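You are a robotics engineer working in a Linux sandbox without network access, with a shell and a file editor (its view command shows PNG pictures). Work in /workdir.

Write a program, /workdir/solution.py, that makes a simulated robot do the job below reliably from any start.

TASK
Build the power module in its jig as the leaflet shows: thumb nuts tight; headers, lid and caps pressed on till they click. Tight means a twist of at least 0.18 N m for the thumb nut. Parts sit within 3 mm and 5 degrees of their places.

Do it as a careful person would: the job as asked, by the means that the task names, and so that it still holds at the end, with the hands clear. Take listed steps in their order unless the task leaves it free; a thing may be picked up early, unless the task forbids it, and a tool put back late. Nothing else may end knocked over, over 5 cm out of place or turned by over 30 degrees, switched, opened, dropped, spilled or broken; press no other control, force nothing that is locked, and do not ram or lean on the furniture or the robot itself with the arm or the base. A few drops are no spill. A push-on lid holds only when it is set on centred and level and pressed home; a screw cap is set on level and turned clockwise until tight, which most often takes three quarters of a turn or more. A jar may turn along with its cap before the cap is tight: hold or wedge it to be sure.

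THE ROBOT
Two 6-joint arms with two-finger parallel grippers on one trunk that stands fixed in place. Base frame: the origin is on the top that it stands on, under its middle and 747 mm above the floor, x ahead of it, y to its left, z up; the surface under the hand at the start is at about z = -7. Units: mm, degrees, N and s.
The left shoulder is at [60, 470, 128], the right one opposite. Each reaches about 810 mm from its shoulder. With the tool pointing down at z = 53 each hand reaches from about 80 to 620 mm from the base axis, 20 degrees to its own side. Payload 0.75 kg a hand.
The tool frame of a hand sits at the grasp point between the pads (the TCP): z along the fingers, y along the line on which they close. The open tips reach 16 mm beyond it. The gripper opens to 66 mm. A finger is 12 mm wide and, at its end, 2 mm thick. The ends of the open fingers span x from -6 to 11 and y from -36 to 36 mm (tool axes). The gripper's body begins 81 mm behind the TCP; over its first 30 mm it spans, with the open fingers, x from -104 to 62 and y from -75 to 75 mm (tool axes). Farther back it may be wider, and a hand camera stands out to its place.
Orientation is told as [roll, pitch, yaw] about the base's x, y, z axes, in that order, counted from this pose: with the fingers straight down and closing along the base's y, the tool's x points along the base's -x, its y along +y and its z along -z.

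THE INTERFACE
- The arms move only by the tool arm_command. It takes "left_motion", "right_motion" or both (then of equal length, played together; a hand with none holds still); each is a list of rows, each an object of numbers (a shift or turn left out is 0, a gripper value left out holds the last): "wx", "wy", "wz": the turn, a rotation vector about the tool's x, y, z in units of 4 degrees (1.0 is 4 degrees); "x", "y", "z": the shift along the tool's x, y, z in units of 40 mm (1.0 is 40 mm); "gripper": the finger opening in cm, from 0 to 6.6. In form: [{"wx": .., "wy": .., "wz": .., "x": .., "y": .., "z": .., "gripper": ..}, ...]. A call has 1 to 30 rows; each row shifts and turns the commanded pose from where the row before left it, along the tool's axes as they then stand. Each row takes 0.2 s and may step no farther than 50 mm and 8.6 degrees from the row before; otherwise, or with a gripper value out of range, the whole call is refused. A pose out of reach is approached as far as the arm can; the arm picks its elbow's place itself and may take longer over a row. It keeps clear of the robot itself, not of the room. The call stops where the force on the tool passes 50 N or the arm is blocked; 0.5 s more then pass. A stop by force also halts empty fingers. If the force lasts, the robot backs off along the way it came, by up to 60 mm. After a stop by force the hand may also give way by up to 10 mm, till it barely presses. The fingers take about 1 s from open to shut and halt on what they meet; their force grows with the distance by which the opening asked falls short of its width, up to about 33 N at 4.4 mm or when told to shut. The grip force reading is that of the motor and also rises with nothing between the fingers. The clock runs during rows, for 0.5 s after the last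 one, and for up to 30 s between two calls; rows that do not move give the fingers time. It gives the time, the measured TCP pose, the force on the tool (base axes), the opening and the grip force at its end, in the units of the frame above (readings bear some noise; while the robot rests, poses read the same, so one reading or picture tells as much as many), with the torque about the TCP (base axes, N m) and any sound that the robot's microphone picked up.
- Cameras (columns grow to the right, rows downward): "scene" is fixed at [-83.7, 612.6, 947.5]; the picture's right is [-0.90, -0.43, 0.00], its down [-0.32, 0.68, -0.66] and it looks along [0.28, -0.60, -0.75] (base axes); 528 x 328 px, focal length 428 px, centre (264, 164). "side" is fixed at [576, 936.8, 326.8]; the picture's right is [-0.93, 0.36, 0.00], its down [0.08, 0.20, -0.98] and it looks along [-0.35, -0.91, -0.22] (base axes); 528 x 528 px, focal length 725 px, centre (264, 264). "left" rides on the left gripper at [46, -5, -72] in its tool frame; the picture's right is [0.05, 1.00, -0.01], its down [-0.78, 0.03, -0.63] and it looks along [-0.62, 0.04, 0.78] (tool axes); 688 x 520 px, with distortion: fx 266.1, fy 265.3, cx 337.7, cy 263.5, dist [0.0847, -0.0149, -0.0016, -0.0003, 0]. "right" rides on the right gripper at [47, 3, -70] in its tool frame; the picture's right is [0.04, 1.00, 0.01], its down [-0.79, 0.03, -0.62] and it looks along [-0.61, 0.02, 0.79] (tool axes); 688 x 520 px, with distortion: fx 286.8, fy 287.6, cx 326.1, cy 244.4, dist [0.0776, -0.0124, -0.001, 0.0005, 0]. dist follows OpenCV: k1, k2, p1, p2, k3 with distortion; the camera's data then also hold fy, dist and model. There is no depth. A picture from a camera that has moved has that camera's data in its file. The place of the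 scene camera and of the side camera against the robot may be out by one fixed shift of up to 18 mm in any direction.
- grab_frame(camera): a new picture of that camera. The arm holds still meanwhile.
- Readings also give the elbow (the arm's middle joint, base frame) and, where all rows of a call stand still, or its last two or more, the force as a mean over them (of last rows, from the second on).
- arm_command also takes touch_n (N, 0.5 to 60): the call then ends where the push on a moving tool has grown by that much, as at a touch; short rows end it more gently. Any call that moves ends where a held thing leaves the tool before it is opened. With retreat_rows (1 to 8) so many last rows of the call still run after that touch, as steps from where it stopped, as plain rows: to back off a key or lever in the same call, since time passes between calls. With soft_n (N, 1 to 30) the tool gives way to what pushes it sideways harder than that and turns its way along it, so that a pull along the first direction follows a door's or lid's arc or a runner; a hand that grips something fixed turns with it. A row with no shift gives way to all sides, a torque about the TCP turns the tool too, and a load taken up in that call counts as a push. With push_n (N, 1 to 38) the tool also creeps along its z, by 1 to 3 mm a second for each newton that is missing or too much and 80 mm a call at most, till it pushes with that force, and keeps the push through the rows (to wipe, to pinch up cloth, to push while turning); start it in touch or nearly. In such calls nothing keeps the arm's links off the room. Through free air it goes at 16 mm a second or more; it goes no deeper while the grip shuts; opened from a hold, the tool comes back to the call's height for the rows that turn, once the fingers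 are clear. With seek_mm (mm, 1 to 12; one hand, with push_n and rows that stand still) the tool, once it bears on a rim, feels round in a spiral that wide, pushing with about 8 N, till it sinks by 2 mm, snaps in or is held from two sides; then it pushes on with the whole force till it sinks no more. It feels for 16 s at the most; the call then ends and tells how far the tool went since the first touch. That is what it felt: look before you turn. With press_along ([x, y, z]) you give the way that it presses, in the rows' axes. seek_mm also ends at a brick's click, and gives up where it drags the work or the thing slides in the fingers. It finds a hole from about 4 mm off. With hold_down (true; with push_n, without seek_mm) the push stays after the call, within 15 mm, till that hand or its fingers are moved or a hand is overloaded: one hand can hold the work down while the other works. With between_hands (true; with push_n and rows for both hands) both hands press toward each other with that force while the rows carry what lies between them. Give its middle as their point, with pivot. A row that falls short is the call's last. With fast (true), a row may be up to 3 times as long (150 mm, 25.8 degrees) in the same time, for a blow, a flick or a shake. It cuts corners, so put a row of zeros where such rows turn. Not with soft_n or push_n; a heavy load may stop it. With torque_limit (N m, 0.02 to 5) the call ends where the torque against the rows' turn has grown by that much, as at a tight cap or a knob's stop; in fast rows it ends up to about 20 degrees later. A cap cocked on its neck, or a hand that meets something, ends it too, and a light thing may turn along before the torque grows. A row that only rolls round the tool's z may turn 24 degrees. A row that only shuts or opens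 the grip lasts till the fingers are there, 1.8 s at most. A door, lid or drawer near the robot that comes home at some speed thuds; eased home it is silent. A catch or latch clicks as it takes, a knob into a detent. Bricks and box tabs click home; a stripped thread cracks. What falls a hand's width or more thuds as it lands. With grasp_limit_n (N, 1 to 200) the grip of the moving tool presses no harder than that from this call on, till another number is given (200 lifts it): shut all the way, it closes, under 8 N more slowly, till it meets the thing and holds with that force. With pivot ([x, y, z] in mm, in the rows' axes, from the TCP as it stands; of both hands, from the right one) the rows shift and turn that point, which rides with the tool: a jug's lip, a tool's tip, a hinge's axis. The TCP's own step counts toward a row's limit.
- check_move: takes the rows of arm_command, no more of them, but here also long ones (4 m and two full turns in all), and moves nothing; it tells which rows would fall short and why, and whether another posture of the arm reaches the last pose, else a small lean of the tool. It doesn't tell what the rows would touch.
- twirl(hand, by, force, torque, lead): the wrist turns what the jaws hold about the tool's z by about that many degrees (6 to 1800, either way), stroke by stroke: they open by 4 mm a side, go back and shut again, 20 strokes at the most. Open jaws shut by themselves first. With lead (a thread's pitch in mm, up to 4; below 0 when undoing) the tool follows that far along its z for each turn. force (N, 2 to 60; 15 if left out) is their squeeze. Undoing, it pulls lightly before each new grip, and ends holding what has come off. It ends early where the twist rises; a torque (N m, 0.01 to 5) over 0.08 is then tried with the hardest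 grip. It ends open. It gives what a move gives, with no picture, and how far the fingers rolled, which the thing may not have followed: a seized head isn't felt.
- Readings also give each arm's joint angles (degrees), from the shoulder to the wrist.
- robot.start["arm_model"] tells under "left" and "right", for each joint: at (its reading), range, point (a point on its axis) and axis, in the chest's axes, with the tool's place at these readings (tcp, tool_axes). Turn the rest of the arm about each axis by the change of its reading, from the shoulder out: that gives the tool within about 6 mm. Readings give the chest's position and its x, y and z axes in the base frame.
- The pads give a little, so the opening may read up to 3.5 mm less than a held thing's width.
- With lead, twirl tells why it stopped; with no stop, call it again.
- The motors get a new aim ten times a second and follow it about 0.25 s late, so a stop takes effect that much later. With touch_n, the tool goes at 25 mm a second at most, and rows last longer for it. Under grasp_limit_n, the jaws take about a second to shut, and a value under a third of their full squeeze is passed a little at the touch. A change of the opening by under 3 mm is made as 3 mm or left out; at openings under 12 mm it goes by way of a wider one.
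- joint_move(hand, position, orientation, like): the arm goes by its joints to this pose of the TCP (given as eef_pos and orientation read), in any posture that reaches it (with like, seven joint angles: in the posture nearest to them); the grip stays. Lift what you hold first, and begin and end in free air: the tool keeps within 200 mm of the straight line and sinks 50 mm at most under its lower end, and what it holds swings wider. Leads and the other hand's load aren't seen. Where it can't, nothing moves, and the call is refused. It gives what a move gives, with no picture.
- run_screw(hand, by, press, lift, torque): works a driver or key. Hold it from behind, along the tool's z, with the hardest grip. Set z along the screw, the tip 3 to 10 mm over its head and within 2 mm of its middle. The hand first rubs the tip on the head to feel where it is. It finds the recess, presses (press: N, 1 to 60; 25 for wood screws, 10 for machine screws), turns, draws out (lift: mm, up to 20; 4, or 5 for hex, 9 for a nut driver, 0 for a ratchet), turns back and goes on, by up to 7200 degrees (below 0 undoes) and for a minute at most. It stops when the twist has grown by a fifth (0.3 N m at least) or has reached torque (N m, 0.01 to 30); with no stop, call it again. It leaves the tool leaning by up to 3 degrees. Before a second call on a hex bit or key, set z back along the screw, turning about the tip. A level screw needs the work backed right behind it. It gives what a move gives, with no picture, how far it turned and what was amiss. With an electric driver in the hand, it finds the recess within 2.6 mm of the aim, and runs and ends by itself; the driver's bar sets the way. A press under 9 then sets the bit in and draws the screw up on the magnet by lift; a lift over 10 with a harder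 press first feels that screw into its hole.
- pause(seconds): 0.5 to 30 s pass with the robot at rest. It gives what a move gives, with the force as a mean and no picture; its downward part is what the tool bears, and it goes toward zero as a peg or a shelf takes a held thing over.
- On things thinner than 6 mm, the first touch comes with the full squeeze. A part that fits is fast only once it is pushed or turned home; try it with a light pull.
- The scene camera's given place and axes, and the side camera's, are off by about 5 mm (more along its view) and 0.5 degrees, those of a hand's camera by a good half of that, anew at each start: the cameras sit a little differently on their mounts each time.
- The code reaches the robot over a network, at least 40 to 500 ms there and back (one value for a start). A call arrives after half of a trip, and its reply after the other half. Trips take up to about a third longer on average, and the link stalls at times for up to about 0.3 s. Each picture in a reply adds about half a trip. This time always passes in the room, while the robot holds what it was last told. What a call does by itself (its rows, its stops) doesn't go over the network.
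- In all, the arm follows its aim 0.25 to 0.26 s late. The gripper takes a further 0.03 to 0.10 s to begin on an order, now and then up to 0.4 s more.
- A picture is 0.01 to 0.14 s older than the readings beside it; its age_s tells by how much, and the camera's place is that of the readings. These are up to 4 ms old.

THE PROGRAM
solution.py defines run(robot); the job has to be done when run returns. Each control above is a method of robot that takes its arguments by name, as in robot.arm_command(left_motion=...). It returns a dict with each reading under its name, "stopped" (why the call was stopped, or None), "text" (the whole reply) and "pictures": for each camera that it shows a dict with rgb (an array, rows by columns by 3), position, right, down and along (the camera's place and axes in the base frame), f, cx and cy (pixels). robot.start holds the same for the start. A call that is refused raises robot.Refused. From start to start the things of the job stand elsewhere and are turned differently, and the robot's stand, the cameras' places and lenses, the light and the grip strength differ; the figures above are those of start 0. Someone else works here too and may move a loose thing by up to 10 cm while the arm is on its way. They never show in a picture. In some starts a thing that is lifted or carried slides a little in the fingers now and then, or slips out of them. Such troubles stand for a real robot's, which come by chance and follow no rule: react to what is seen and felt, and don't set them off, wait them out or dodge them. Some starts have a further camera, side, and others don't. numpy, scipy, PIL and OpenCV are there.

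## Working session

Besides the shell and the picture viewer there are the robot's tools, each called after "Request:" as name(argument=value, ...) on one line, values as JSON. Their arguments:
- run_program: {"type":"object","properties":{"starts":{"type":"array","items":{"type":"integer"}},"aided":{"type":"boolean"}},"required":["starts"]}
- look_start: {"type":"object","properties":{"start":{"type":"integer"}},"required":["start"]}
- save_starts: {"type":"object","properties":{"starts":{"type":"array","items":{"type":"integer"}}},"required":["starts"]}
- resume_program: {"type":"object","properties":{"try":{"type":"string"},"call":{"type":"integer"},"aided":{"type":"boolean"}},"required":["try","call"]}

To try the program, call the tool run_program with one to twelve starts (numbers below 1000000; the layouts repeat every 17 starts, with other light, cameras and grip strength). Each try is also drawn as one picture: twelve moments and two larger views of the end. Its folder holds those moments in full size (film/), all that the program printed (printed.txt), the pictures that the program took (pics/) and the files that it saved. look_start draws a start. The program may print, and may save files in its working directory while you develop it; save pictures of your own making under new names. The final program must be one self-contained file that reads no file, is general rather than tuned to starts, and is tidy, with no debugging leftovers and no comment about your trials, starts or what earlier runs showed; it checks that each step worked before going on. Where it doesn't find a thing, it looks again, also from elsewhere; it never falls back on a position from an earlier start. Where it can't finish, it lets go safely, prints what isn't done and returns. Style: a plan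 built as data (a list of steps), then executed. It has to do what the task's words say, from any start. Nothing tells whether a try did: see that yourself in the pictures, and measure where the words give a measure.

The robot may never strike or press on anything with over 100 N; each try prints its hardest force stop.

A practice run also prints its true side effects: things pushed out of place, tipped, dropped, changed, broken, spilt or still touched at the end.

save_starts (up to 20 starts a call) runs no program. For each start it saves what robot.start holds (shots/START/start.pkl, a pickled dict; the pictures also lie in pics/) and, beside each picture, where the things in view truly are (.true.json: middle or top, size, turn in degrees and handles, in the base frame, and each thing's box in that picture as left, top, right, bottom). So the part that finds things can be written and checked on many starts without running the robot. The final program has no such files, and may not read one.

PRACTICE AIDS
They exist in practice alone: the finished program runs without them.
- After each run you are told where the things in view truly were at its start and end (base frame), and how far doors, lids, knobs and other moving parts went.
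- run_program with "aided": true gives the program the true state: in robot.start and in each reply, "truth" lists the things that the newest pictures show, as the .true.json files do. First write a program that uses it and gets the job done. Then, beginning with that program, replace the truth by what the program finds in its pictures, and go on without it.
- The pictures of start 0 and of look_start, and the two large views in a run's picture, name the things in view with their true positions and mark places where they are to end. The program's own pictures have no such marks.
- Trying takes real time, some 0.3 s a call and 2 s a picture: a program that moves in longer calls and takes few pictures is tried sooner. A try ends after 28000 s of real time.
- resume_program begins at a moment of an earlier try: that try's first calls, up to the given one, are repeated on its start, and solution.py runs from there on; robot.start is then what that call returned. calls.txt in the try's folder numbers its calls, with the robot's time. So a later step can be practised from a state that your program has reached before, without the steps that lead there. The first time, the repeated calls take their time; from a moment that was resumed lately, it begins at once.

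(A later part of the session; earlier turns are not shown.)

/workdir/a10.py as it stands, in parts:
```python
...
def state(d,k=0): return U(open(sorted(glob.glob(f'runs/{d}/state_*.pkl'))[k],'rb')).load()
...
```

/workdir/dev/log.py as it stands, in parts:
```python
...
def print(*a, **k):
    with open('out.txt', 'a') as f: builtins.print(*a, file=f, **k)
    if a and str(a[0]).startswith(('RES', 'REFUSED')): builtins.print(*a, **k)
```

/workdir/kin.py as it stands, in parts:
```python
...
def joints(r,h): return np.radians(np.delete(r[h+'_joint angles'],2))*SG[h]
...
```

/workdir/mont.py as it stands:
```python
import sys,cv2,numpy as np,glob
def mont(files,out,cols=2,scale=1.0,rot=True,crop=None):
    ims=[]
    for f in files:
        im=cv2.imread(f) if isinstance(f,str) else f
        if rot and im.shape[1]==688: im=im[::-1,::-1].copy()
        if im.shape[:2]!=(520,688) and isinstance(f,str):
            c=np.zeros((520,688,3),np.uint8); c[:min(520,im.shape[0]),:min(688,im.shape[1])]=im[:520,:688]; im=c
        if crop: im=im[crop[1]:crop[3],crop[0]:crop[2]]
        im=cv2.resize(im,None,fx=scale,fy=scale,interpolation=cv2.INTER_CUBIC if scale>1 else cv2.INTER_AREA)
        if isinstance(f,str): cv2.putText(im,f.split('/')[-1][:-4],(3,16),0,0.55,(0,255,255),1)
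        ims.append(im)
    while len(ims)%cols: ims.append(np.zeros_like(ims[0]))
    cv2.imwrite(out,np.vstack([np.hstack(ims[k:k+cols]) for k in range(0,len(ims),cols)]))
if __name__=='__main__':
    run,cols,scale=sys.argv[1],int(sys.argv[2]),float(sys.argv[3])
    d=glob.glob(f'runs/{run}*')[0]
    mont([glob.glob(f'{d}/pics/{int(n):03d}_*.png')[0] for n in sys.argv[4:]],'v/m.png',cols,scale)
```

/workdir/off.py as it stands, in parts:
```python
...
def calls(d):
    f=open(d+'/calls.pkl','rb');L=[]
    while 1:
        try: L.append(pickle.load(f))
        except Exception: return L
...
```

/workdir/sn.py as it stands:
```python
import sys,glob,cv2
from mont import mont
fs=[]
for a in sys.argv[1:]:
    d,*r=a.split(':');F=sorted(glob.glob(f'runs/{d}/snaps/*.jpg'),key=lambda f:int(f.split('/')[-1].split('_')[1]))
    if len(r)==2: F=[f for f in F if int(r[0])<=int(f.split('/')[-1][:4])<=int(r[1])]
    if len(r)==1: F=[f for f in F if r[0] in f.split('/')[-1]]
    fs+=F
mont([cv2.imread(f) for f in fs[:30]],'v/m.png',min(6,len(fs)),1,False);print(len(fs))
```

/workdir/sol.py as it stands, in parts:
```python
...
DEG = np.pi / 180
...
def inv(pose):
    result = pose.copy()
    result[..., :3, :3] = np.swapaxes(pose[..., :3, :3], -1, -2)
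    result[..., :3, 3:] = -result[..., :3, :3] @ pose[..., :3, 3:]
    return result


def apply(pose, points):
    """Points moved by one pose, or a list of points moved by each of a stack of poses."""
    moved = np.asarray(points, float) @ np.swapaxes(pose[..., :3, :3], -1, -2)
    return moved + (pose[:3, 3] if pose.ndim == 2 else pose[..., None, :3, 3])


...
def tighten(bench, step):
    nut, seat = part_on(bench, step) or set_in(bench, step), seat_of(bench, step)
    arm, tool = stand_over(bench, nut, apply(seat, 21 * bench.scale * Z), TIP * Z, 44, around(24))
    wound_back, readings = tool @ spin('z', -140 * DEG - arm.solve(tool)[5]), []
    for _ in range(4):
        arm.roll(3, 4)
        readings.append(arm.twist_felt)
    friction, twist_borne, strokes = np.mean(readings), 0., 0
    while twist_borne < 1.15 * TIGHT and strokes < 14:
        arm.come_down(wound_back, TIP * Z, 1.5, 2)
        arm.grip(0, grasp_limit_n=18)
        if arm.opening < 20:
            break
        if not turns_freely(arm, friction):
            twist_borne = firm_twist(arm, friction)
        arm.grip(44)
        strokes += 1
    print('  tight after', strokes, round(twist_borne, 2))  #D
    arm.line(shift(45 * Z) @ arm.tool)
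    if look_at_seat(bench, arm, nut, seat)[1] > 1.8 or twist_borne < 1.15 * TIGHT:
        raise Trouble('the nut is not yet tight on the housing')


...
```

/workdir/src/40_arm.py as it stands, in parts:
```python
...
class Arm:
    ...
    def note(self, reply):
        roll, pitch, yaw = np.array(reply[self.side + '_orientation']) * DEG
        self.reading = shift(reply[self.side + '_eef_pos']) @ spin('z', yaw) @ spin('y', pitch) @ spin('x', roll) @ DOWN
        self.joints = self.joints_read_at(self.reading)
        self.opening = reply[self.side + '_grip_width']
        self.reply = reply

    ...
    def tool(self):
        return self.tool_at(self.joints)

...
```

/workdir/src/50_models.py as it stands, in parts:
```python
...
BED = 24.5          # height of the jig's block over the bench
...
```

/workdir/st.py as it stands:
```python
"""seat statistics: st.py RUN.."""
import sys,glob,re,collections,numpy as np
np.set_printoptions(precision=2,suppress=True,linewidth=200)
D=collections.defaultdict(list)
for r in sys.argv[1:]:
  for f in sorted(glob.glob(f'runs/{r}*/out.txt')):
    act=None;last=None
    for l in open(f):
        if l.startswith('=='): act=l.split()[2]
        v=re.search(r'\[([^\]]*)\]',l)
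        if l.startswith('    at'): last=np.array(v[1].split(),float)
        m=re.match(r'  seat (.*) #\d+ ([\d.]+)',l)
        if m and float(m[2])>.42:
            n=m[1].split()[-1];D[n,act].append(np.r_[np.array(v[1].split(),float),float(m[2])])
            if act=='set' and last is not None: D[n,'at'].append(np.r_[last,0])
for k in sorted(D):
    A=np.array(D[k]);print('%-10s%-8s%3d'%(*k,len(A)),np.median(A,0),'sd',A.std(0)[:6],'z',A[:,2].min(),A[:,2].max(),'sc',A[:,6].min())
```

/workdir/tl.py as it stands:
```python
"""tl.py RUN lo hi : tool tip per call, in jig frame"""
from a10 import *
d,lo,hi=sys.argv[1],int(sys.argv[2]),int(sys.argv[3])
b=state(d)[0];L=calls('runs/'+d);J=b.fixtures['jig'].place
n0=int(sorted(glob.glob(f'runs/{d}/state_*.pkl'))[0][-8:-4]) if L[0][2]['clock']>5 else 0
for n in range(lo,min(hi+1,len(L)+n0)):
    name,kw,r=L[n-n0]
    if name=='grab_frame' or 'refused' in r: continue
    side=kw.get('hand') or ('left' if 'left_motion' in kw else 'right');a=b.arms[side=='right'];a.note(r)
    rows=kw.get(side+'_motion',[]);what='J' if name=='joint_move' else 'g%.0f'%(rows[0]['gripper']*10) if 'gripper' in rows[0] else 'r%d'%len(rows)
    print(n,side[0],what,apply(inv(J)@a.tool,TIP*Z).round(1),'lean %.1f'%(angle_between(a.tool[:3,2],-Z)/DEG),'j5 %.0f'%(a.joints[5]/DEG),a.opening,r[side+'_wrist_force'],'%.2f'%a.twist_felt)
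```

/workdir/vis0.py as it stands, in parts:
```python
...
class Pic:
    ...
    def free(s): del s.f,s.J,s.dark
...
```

View /workdir/v/m.png

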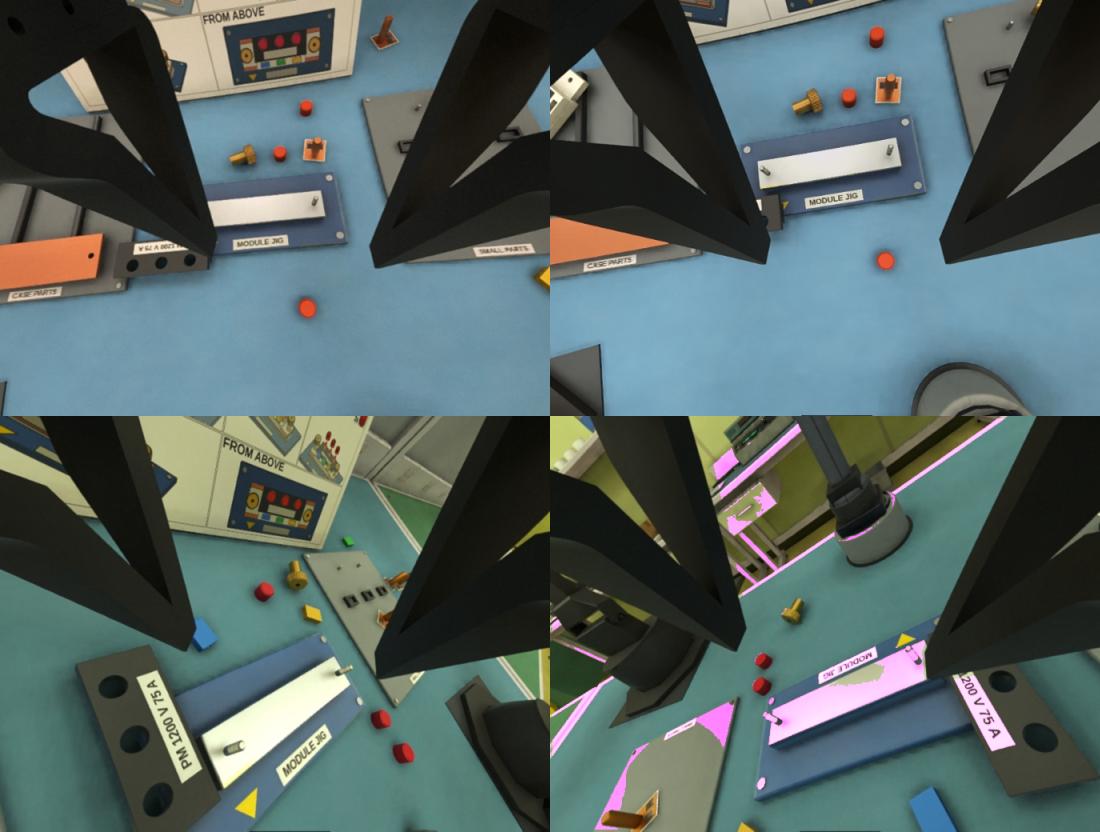

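```bash
cd /workdir && python3 tl.py 019_start17 503 576 | sed -E 's/ +/ /g' | grep -v " J " | sed -n '1,18p;31,70p' | cut -c1-80; grep -h -E "twists|tight after" runs/019*/out.txt | sed -E 's/ +/ /g; s/twists #[0-9]+//' | tr '\n' ';' | sed 's/tight after/\n/g'; python3 st.py 019 | sed -E 's/ +/ /g' | grep -E "nut|lid"
```

```text
503 r g0 [-69.3 1. 51.9] lean 0.3 j5 -140 24.1 [-2.5, -3.5, 2.1] -0.03
504 r r5 [-67.7 1. 51.6] lean 0.3 j5 -51 24.1 [-5.1, -9.8, 2.4] 0.13
505 r r5 [-67.5 -1.1 51.5] lean 0.5 j5 39 24.1 [2.6, 7.3, 5.6] 0.15
506 r r5 [-69. -0.9 51.2] lean 0.3 j5 129 24.1 [0.8, 4.6, 3.8] 0.11
507 r g44 [-68.2 1.7 50.6] lean 0.1 j5 129 44.1 [-0.2, -0.2, 1.8] 0.07
510 r g0 [-68.3 -0.1 51.1] lean 0.1 j5 -140 24.1 [1.7, 5.8, 4.2] -0.11
511 r r5 [-68.3 -0.1 50.9] lean 0.1 j5 -51 24.1 [0.0, 2.6, 0.7] 0.18
512 r r5 [-68.3 -0.1 50.6] lean 0.1 j5 39 24.1 [0.6, 1.6, 1.0] 0.15
513 r r5 [-68.4 0.1 50.1] lean 0.1 j5 129 24.1 [-1.9, -5.8, -0.4] 0.16
514 r g44 [-68.1 0.4 50. ] lean 0.2 j5 129 44.1 [0.1, 0.1, 1.9] 0.08
517 r g0 [-68.2 -0.2 51.2] lean 0.2 j5 -140 24.1 [-1.3, -2.4, 1.7] -0.09
518 r r5 [-68.6 -0.2 51. ] lean 0.2 j5 -51 24.1 [-3.6, -6.0, 0.3] 0.13
519 r r5 [-68.5 0.3 50.7] lean 0.2 j5 39 24.1 [-2.2, -5.9, -0.1] 0.12
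520 r r5 [-68. 0.1 50.4] lean 0.3 j5 129 24.1 [-2.3, -4.5, 0.3] 0.18
521 r g44 [-67.5 0.4 50.6] lean 0.5 j5 129 44.1 [0.1, -1.7, 1.6] 0.04
524 r g0 [-68.2 -0.3 50.5] lean 0.3 j5 -140 24.1 [-1.9, -2.1, 2.1] -0.09
525 r r5 [-68.6 -0.2 50.2] lean 0.2 j5 -51 24.1 [-0.3, -0.1, 0.1] 0.15
526 r r5 [-68.7 0.5 49.9] lean 0.2 j5 39 24.1 [-0.8, -2.2, 0.3] 0.09
541 r g10 [-87.2 -10.1 54.8] lean 3.6 j5 142 10.1 [-0.8, -1.3, -2.1] -0.03
542 r r6 [-88. -9.8 106.1] lean 4.3 j5 141 10.1 [-0.9, -1.3, -4.4] 0.01
543 r r21 [-69.3 0.3 91.5] lean 0.2 j5 3 10.1 [-0.7, 0.1, 2.7] -0.15
544 r g44 [-68.4 -0. 88.6] lean 0.8 j5 3 44.1 [-1.5, -2.5, 1.9] -0.11
545 r r3 [-68.9 0.1 66. ] lean 0.3 j5 3 44.1 [0.9, 2.3, 2.8] 0.07
546 r r1 [-68.9 0.1 65.4] lean 0.4 j5 6 44.1 [-1.2, -1.3, 2.6] 0.11
547 r r1 [-68.8 0.2 64.9] lean 0.4 j5 9 44.1 [-0.3, -1.8, 2.2] 0.10
548 r r1 [-68.7 -0.1 63.2] lean 0.4 j5 12 44.1 [2.4, 4.9, 2.0] 0.19
549 r r1 [-67.1 -0.2 63.1] lean 0.8 j5 15 44.1 [-1.9, -5.5, 0.5] 0.09
552 r g0 [-68. -0.7 50.5] lean 0.5 j5 -140 24.4 [-1.8, -2.5, 1.9] -0.07
553 r r5 [-68.5 0.3 50.4] lean 0.3 j5 -125 24.1 [-1.7, -2.5, -2.8] -0.14
554 r g0 [-68.5 0.2 50.5] lean 0.2 j5 -126 23.9 [2.3, 6.3, 0.2] -0.11
555 r r1 [-68.5 0.2 50.5] lean 0.2 j5 -125 23.9 [2.6, 6.4, 0.1] 0.14
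556 r r1 [-68.5 0.3 50.4] lean 0.2 j5 -124 23.9 [3.2, 4.7, -0.4] 0.17
557 r r1 [-68.5 0.2 50.4] lean 0.3 j5 -123 23.9 [2.1, 4.3, 0.1] 0.17
558 r r1 [-68.4 0.3 50.5] lean 0.1 j5 -122 23.9 [2.5, 4.4, -0.5] 0.19
559 r r1 [-68.4 0.3 50.5] lean 0.2 j5 -120 23.9 [2.3, 5.3, 0.9] 0.26
560 r r1 [-68.4 0.3 50.5] lean 0.2 j5 -119 23.9 [3.5, 4.0, 0.4] 0.28
561 r r1 [-68.4 0.3 50.5] lean 0.2 j5 -118 23.9 [0.4, -1.7, -0.8] 0.30
562 r r1 [-68.4 0.3 50.5] lean 0.2 j5 -117 23.9 [0.8, -2.4, 0.0] 0.32
563 r r1 [-68.4 0.2 50.5] lean 0.2 j5 -115 23.9 [0.2, -1.7, 0.2] 0.34
564 r r1 [-68.4 0.1 50.5] lean 0.2 j5 -114 23.9 [0.3, -0.1, -0.5] 0.34
566 r g44 [-68.2 0. 50.9] lean 0.3 j5 -114 43.9 [-2.6, -5.4, -3.4] -0.02
569 r g0 [-67.7 -1.1 49. ] lean 0.5 j5 -140 24.1 [-0.8, 4.1, 3.1] -0.19
570 r r5 [-68.1 0. 49.1] lean 0.3 j5 -128 24.4 [-0.1, 2.5, -0.6] -0.28
571 r g0 [-68.1 0. 49.1] lean 0.3 j5 -129 23.9 [-0.8, -3.2, -1.9] -0.33
572 r r1 [-68.1 0. 49.1] lean 0.3 j5 -129 23.9 [-1.1, -4.1, -2.0] 0.17
573 r r1 [-68.1 -0. 49.1] lean 0.4 j5 -127 23.9 [-2.1, -4.8, -1.0] 0.40
574 r r1 [-68.1 -0.1 49.1] lean 0.4 j5 -126 23.9 [1.0, 0.0, 1.2] 0.51
575 r r1 [-68. -0.1 49.1] lean 0.4 j5 -125 23.9 [2.9, 4.9, 1.0] 0.51
  [0.03 0.04 0.08 0.09 0.06 0.09 0.06 0.13 0.14 0.09] 0.08;  [0.38 0.43 0.44] 0.08; 
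 7 0.38;  [0.27 0.2 0.02 0.13 0.3 0.29] 0.12; 
 7 0.27;  [0.2 0.28 0.29 0.3 ] 0.09; 
 9 0.28;  [0.35 0.35 0.29] 0.1; 
 9 0.29;  [0.21 0.39 0.4 0.43] 0.12; 
 8 0.39;  [ 0.05 0.04 -0.01 0.01 -0.02 -0. 0.05 0.1 -0. 0.05] 0.09;  [0.15 0.29 0.41 0.38] 0.09; 
 9 0.29;  [0.17 0.21 0.2 0.27 0.42 0.38] 0.13; 
 10 0.27;  [0.3 0.31 0.39] 0.12; 
 10 0.3;  [ 0.01 0.06 0.04 0.05 0.01 0.06 -0. 0.06 0.05 0.05] 0.1;  [0.16 0.19 0.21 0.27 0.24 0.31 0.31] 0.1; 
 8 0.27;  [0.11 0.29 0.34 0.37] 0.1; 
 8 0.29;  [0.27 0.36 0.4 ] 0.1; 
 9 0.27;  [0.31 0.33 0.37] 0.08; 
 9 0.31;  [0.09 0.13 0.14 0.15 0.23 0.24 0.22 0.3 0.34 0.27] 0.08; 
 9 0.27;  [0.32 0.33 0.39] 0.09; 
 9 0.32;  [0.12 0.08 0.15 0.15 0.13 0.2 0.3 0.24 0.21 0.22] 0.12;  [0.02 0.05 0.05 0.07 0.14 0.15 0.17 0.2 0.22 0.21] 0.12;  [0.05 0.28 0.39 0.39] 0.12; 
 2 0.28;  [0.13 0.37 0.41 0.43] 0.12; 
 8 0.37;  [0.33 0.33 0.34] 0.11; 
 9 0.33;  [0.16 0.16 0.17 0.2 0.27 0.34 0.31] 0.09; 
 9 0.27;  [0.35 0.38 0.41] 0.09; 
 8 0.35;  [0.33 0.42 0.44] 0.1; 
 8 0.33;  [0.32 0.35 0.39] 0.09; 
 7 0.32;  [0.37 0.5 0.54] 0.09; 
 7 0.37;lid at 8 [-0.29 0.14 9.87 -0.11 0.03 -0.04 0. ] sd [0.83 0.57 0.93 0.16 0.09 0.21] z 8.27 11.24 sc 0.0
lid press 7 [-0.01 0.07 -0.03 -0.28 -0.03 0.11 0.9 ] sd [0.06 0.03 0.19 0.08 0.04 0.43] z -0.16 0.42 sc 0.88
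lid set 8 [-0.08 0.13 1.37 -0.21 -0.01 0.06 0.88] sd [0.21 0.84 0.44 0.5 0.11 0.42] z 1.14 2.61 sc 0.71
nut at 22 [-0.48 0.12 5.7 0.09 0.03 0.02 0. ] sd [0.36 0.21 0.83 0.21 0.25 0.32] z 3.55 7.05 sc 0.0
nut set 22 [ 0.15 0.08 5.46 0.1 -0.55 0. 0.67] sd [0.3 0.22 0.66 0.38 0.71 0. ] z 4.41 6.69 sc 0.58
nut tighten 22 [ 0.02 0.01 -0.18 0.17 0.14 0. 0.66] sd [0.24 0.17 0.43 0.52 0.6 0. ] z -0.38 1.13 sc 0.54
```

```bash
cd /workdir && python3 tl.py 019_start17 526 529 | sed -E 's/ +/ /g'; cat > a20.py <<'EOF'
from a10 import *
for d in sorted(x[5:] for r in sys.argv[1:] for x in glob.glob(f'runs/{r}*')):
    if not glob.glob(f'runs/{d}/state*'): continue
    b=state(d)[0];L=calls('runs/'+d);J=b.fixtures['jig'].place;out=[];free=[]
    for n,(name,kw,r) in enumerate(L[:-1]):
        if 'torque_limit' in kw:
            side='left' if 'left_motion' in kw else 'right';a=b.arms[side=='right']
            a.note(L[n-1][2]);j0=a.joints[5];a.note(r);k=np.sign(apply(inv(J),a.tool[:3,3])[0]);stud=apply(J,np.array([k*72,0,BED+38])*b.scale)
            if L[n+1][1].get('grasp_limit_n')==200: out.append('%s%d %s%d x%.1f tw%.2f'%(side[0],n,'S' if r['stopped'] else '-',(a.joints[5]-j0)/DEG,apply(inv(a.tool),stud)[0],a.twist_felt))
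            else: free.append(a.twist_felt)
    print(d[9:],'free %.2f %.2f %.2f'%(np.mean(free),np.std(free),max(free)),' | '.join(out))
EOF
python3 a20.py 019
```

```text
526 r r5 [-68.7 0.5 49.9] lean 0.2 j5 39 24.1 [-0.8, -2.2, 0.3] 0.09
527 r r5 [-78.3 -8.1 50.3] lean 1.7 j5 129 18.7 [1.7, 11.0, -0.3] 0.36
528 r g0 [-79.4 -8.9 51. ] lean 2.0 j5 129 17.0 [-0.5, 8.7, -0.8] 0.25
529 r r1 [-79.7 -8.9 51. ] lean 2.1 j5 130 16.4 [4.7, 18.3, -0.1] 0.24
10 free 0.12 0.04 0.17 l216 -90 x0.7 tw0.19 | l270 -90 x0.1 tw0.33 | r388 -89 x-11.6 tw0.36
11 free 0.11 0.04 0.19 l248 -89 x-2.4 tw0.21 | r384 -89 x-1.9 tw0.32
12 free 0.12 0.02 0.16 l246 S80 x-0.8 tw-0.37 | r347 -89 x-0.6 tw0.18 | r385 S65 x0.6 tw-0.33
13 free 0.13 0.03 0.20 l261 S47 x2.6 tw-0.32 | r383 S39 x0.5 tw-0.31
14 free 0.13 0.02 0.18 l210 -89 x1.7 tw0.20 | l269 -89 x0.9 tw0.21 | r402 S85 x-0.1 tw-0.25
15 free 0.09 0.02 0.15 r264 S89 x1.8 tw-0.24 | r400 S89 x-0.1 tw-0.33
16 free 0.11 0.02 0.16 l542 -89 x0.2 tw0.21 | r665 -89 x1.4 tw0.42
17 free 0.13 0.03 0.20 r527 -90 x-12.3 tw0.36 | r553 S14 x-0.2 tw-0.14 | r570 S12 x0.2 tw-0.28 | r686 S8 x1.3 tw-0.25
18 free 0.11 0.03 0.16 r250 S80 x-1.0 tw-0.21 | r385 -89 x-0.2 tw0.19
7 free 0.13 0.03 0.18 l257 -89 x0.9 tw0.32 | l366 -89 x0.3 tw0.32
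9 free 0.10 0.03 0.16 l246 S85 x0.4 tw-0.34 | r343 S85 x0.4 tw-0.34
```

```bash
cd /workdir && for d in runs/019*; do awk -v d=${d##*start} '/^==/{s=$6" "$7} /wiggled/{gsub(/ +/," ",p); gsub(/ +/," "); print d, s, p, "->", $0} {p=$0}' $d/out.txt; done | sed -E 's/at #[0-9]+//g; s/\([^ ]*//; s/wiggled//; s/ +/ /g; s/\[ /[/g' | awk '{print $1,$2,$3,$4,$5,$11,"->",$13,$14,$15}'; for d in runs/019*; do awk '/^== /{if(n>1)printf "%s:%d ",s,n; s=$6;n=0;h=0} /in hand/{h=1} /^    at/{n+=h;h=0}' $d/out.txt; done
```

```text
10 housing [0.72 -0.14 2.23 7.2] -> [0.64 0.27 0.06
10 substrate [-0.1 0.28 1.03 7.3] -> [-0.36 0.61 0.76
11 plate [-0.68 0.51 3.33 10.7] -> [-0.93 0.35 0.24
11 housing [0.43 -0.4 2.53 10.1] -> [0.28 -0.39 0.36
12 plate [1.21 0.02 1.26 7.8] -> [1.13 0.25 -0.34
12 housing [0.68 -0.24 1.95 9.8] -> [0.81 -0.08 0.27
13 plate [0.28 -0.13 3.09 9.6] -> [-0. 0.33 -0.3
13 housing [-0.47 -0.8 2.29 -2.5, -> -> [0. -0.4
14 housing [0.7 -0.03 1.34 12.2] -> [0.58 0.21 -0.16
15 housing [0.25 -0.06 1.44 12.9] -> [0.52 0.14 1.33
15 nut [-0.23 0.1 6.87 6.3] -> [-0.49 0.09 6.79
15 nut [-0.44 0.1 6.75 7.4] -> [-0.63 0.13 6.65
16 plate [0.35 -0.28 3.31 16.3] -> [0.4 -0.3 3.18
16 plate [0.37 0.52 2.57 14.7] -> [0.4 0.64 2.53
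16 plate [0.03 -0.01 3.02 14.1] -> [0.17 0.09 2.99
16 plate [0.25 0.45 3.4 14.5] -> [0.17 0.18 2.85
16 plate [0.68 0.36 17.97 15.8] -> [0.6 0.45 17.85
16 plate [0.59 0.1 5.59 8.3] -> [0.83 0.14 5.51
16 plate [-0.11 -0.54 4.16 17.3] -> [0.27 -0.39 4.03
16 plate [-0.04 -0.32 3.87 5.2, -> -> [0.45 -0.06
16 plate [0.43 0.27 2.69 15.7] -> [0.59 0.34 2.76
16 plate [0.49 -0.22 3.09 3.0, -> -> [0.53 -0.25
16 plate [0.73 -0.17 3.39 16.9] -> [0.85 0.35 3.3
16 plate [0.69 0.61 3.36 15.7] -> [0.91 0.55 3.29
16 plate [0.12 -0.47 7.55 13.0] -> [0.17 -0.37 7.54
16 plate [0.12 -0.22 7.05 12.2] -> [0.27 -0.2 7.04
16 lid [-0.09 0. 12.16 1.3, -> -> [-1.79 0.81
17 plate [2.78 0.73 18.6 -3.9, -> -> [4.71 0.13
17 plate [0.33 -0.12 18.72 -3.3, -> -> [-0.36 -0.38
17 plate [-0.31 0.31 7.42 0.7] -> [-0.82 -0.3 4.59
17 housing [1.21 0.03 6.38 12.5] -> [1.26 0.09 6.16
17 housing [1.91 -0.18 12.03 12.6] -> [2.42 -0.25 11.8
17 housing [0.66 -0.21 15.05 12.7] -> [-0.37 -0.39 5.52
17 substrate [0.04 0.13 1.22 6.8] -> [0.31 0.24 1.
17 substrate [0.62 -0.15 1.43 7.3] -> [0.74 0.64 1.17
17 yellow header [0.04 0.37 1.5, -> -> [0.03 0.56
18 housing [0.09 -0.33 1.45 10.6] -> [0.71 -0.04 -0.25
7 plate [0.51 0.1 2.84 9.9] -> [0.52 0.1 -0.55
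7 substrate [-0.6 1.3 1.04 12.0] -> [-0.66 1.18 0.76
7 lid [0.02 -0.12 13.15 12.0] -> [-1.51 -0.75 9.09
9 lid [0.64 0.15 12.61 9.8] -> [-0.58 1.01 8.27
housing:2 blue:2 green:2 green:4 substrate:2 nut:2 plate:18 nut:4 plate:7 housing:6 
```

```bash
cd /workdir && grep -h "^cal" runs/019*/out.txt | cut -c1-150 | sed -E 's/ +/ /g'; sed -n '/== 0 /,/== 2 /p' runs/019_start17/out.txt | grep -v "down" | sed -E 's/ +/ /g; s/\[ /[/g' | cut -c1-80 | sed -n '6,22p;48,72p'; python3 sn.py 019_start17:95:125 019_start17:170:240
```

```text
cal [281.95 55.68 -3.77 -1.72 0.93] [('lr', 31), ('rl', 70), ('rl', 29)] 47
cal [184.56 4.65 -4.55 -1.35 0.95] [('lj', 31)] 46
cal [305.81 -16.63 -7.05 -1.41 0.99] [('lj', 99)] 46
cal [242.87 82.11 -6.02 -1.62 1. ] [('lj', 88)] 49
cal [299.84 87.97 -1.45 -1.71 0.99] [('rl', 29), ('rl', 28), ('rl', 27)] 55
cal [254.76 -41.89 -0.55 -1.42 0.99] [] 37
cal [286.92 104.33 -9.89 -1.47 0.93] [('lj', 56)] 50
cal [256.33 -70.47 -7.13 -1.82 0.95] [('lj', 38), ('lj', 128), ('lj', 34), ('lj', 44), ('lj', 56)] 46
cal [232.62 -14.64 -8.11 -1.52 1. ] [('lr', 33)] 52
cal [286.46 63.6 -6.07 -1.46 0.94] [] 38
cal [271.53 23.38 -8.78 -1.46 0.95] [('lj', 48), ('lj', 47)] 47
 in hand #102 0.94 84 [-0.47 -0.08 0.24] [-0.12 -0.61 -0.07]
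 align jig 0.99 16 [0.13 -0.16 -0.06]
 at #109 [1.09 -0.37 18.83 0.18 -0.23 0.2 ] [2.2, -2.0, 3.1]
 at #110 [2.17 0.5 18.46 0.41 -0.61 0.25] [2.4, -3.2, 6.3]
 in hand #113 0.93 84 [-0.18 -0.01 -0.01] [-0.13 -0.12 -0.03]
 align jig 0.98 25 [0.07 0.02 -0.53]
 at #116 [0.96 -0.43 18.79 0.05 -0.11 0.11] [1.1, -2.4, 3.3]
 at #117 [2.17 0.37 18.72 0.28 -0.49 0.17] [2.3, -3.9, 6.9]
 in hand #120 0.92 84 [-0. -0. -0.] [-0. -0. 0.]
 align jig 0.98 24 [-0.1 0.06 -0.3 ]
 at #123 [-0.23 -0.05 18.09 0.05 -0.02 0.02] [0.4, 3.0, 1.0]
 at #124 [-0.29 0.17 18.07 0.15 -0.01 0.03] [1.8, -1.2, 8.9]
 in hand #127 0.94 84 [-0. -0. -0.] [-0. -0. 0.]
 align jig 0.99 26 [-0.09 0.09 -0.4 ]
 at #138 [0.33 -0.98 18.53 0.34 0.02 0.07] [1.0, -2.5, 2.9]
 at #139 [1.78 -0.33 18.66 0.57 -0.36 0.12] [4.0, -6.7, 8.1]
 in hand #142 0.93 84 [0. -0. 0.] [0. 0. 0.]
 spot white [203.64 227.51 2.87] housing 0.56
 inspect housing #323 0.55 2 [-0.35 -0.27 0.2 -0.1 -0.27 -0.11]
 grasp left 4.1 True leans [2, 8] [199.91 226.73 7.32] [256.33 -70.47 20.07]
 last look #325 0.55 [-0.27 0.31 -0.47 -0.32 0.04 -0.01]
 gripped #330 50.6 of 51.5 23.8 [0.81 -0.66 1.14 0.1 -0. -0.21]
 in hand #333 0.94 237 [-0.32 -0.06 2.87] [-0.25 -0.38 0.12]
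 align jig 0.0 0 [0. 0. 0.]
 at #340 [0.67 -0.45 14.99 -0.06 -0.27 0.07] [1.7, -2.5, 4.2]
 at #341 [0.7 -0.25 14.68 0.16 -0.45 0.13] [3.2, -5.5, 11.5]
 in hand #344 0.89 237 [-0.08 -0.01 0.09] [0.01 -0.65 0.06]
 align jig 0.99 16 [-0.18 -0.17 -0.04]
 at #347 [0.25 -0.2 14.06 0.1 -0.02 -0.12] [1.0, -1.6, 3.9]
 at #348 [0.5 -0.22 9.96 0.1 -0.01 -0.09] [0.7, -1.5, 4.2]
 at #349 [1.1 -0.11 6.36 0.22 -0.2 -0.04] [2.5, -7.6, 10.5]
 at #350 [1.21 0.03 6.38 0.23 -0.3 -0.03] [2.9, -3.7, 12.5]
 at #351 [1.26 0.09 6.16 0.07 -0.72 0.07] wiggled
 in hand #354 0.44 237 [0.37 -0.58 0.51] [-0.13 1.57 -0.25]
 align jig 0.99 22 [-0.02 0.11 -0.46]
 at #365 [-0.39 1.81 20.12 0.21 -0.16 -0. ] [2.4, -2.9, 11.4]
 in hand #368 0.41 238 [-0.32 -0.14 -0.34] [0.86 -0.66 0.41]
 align jig 0.99 20 [-0.02 0.07 -0.5 ]
 at #379 [0.93 -0.33 15. 0.17 -0.25 0.24] [1.5, -2.9, 5.2]
 at #380 [1.64 -0.24 12.6 0.17 -0.25 0.25] [2.9, -4.4, 10.1]
 at #381 [1.91 -0.18 12.03 0.41 -0.63 0.32] [3.7, -3.1, 12.6]
 at #382 [2.42 -0.25 11.8 0.13 -0.85 0.49] wiggled
5
```

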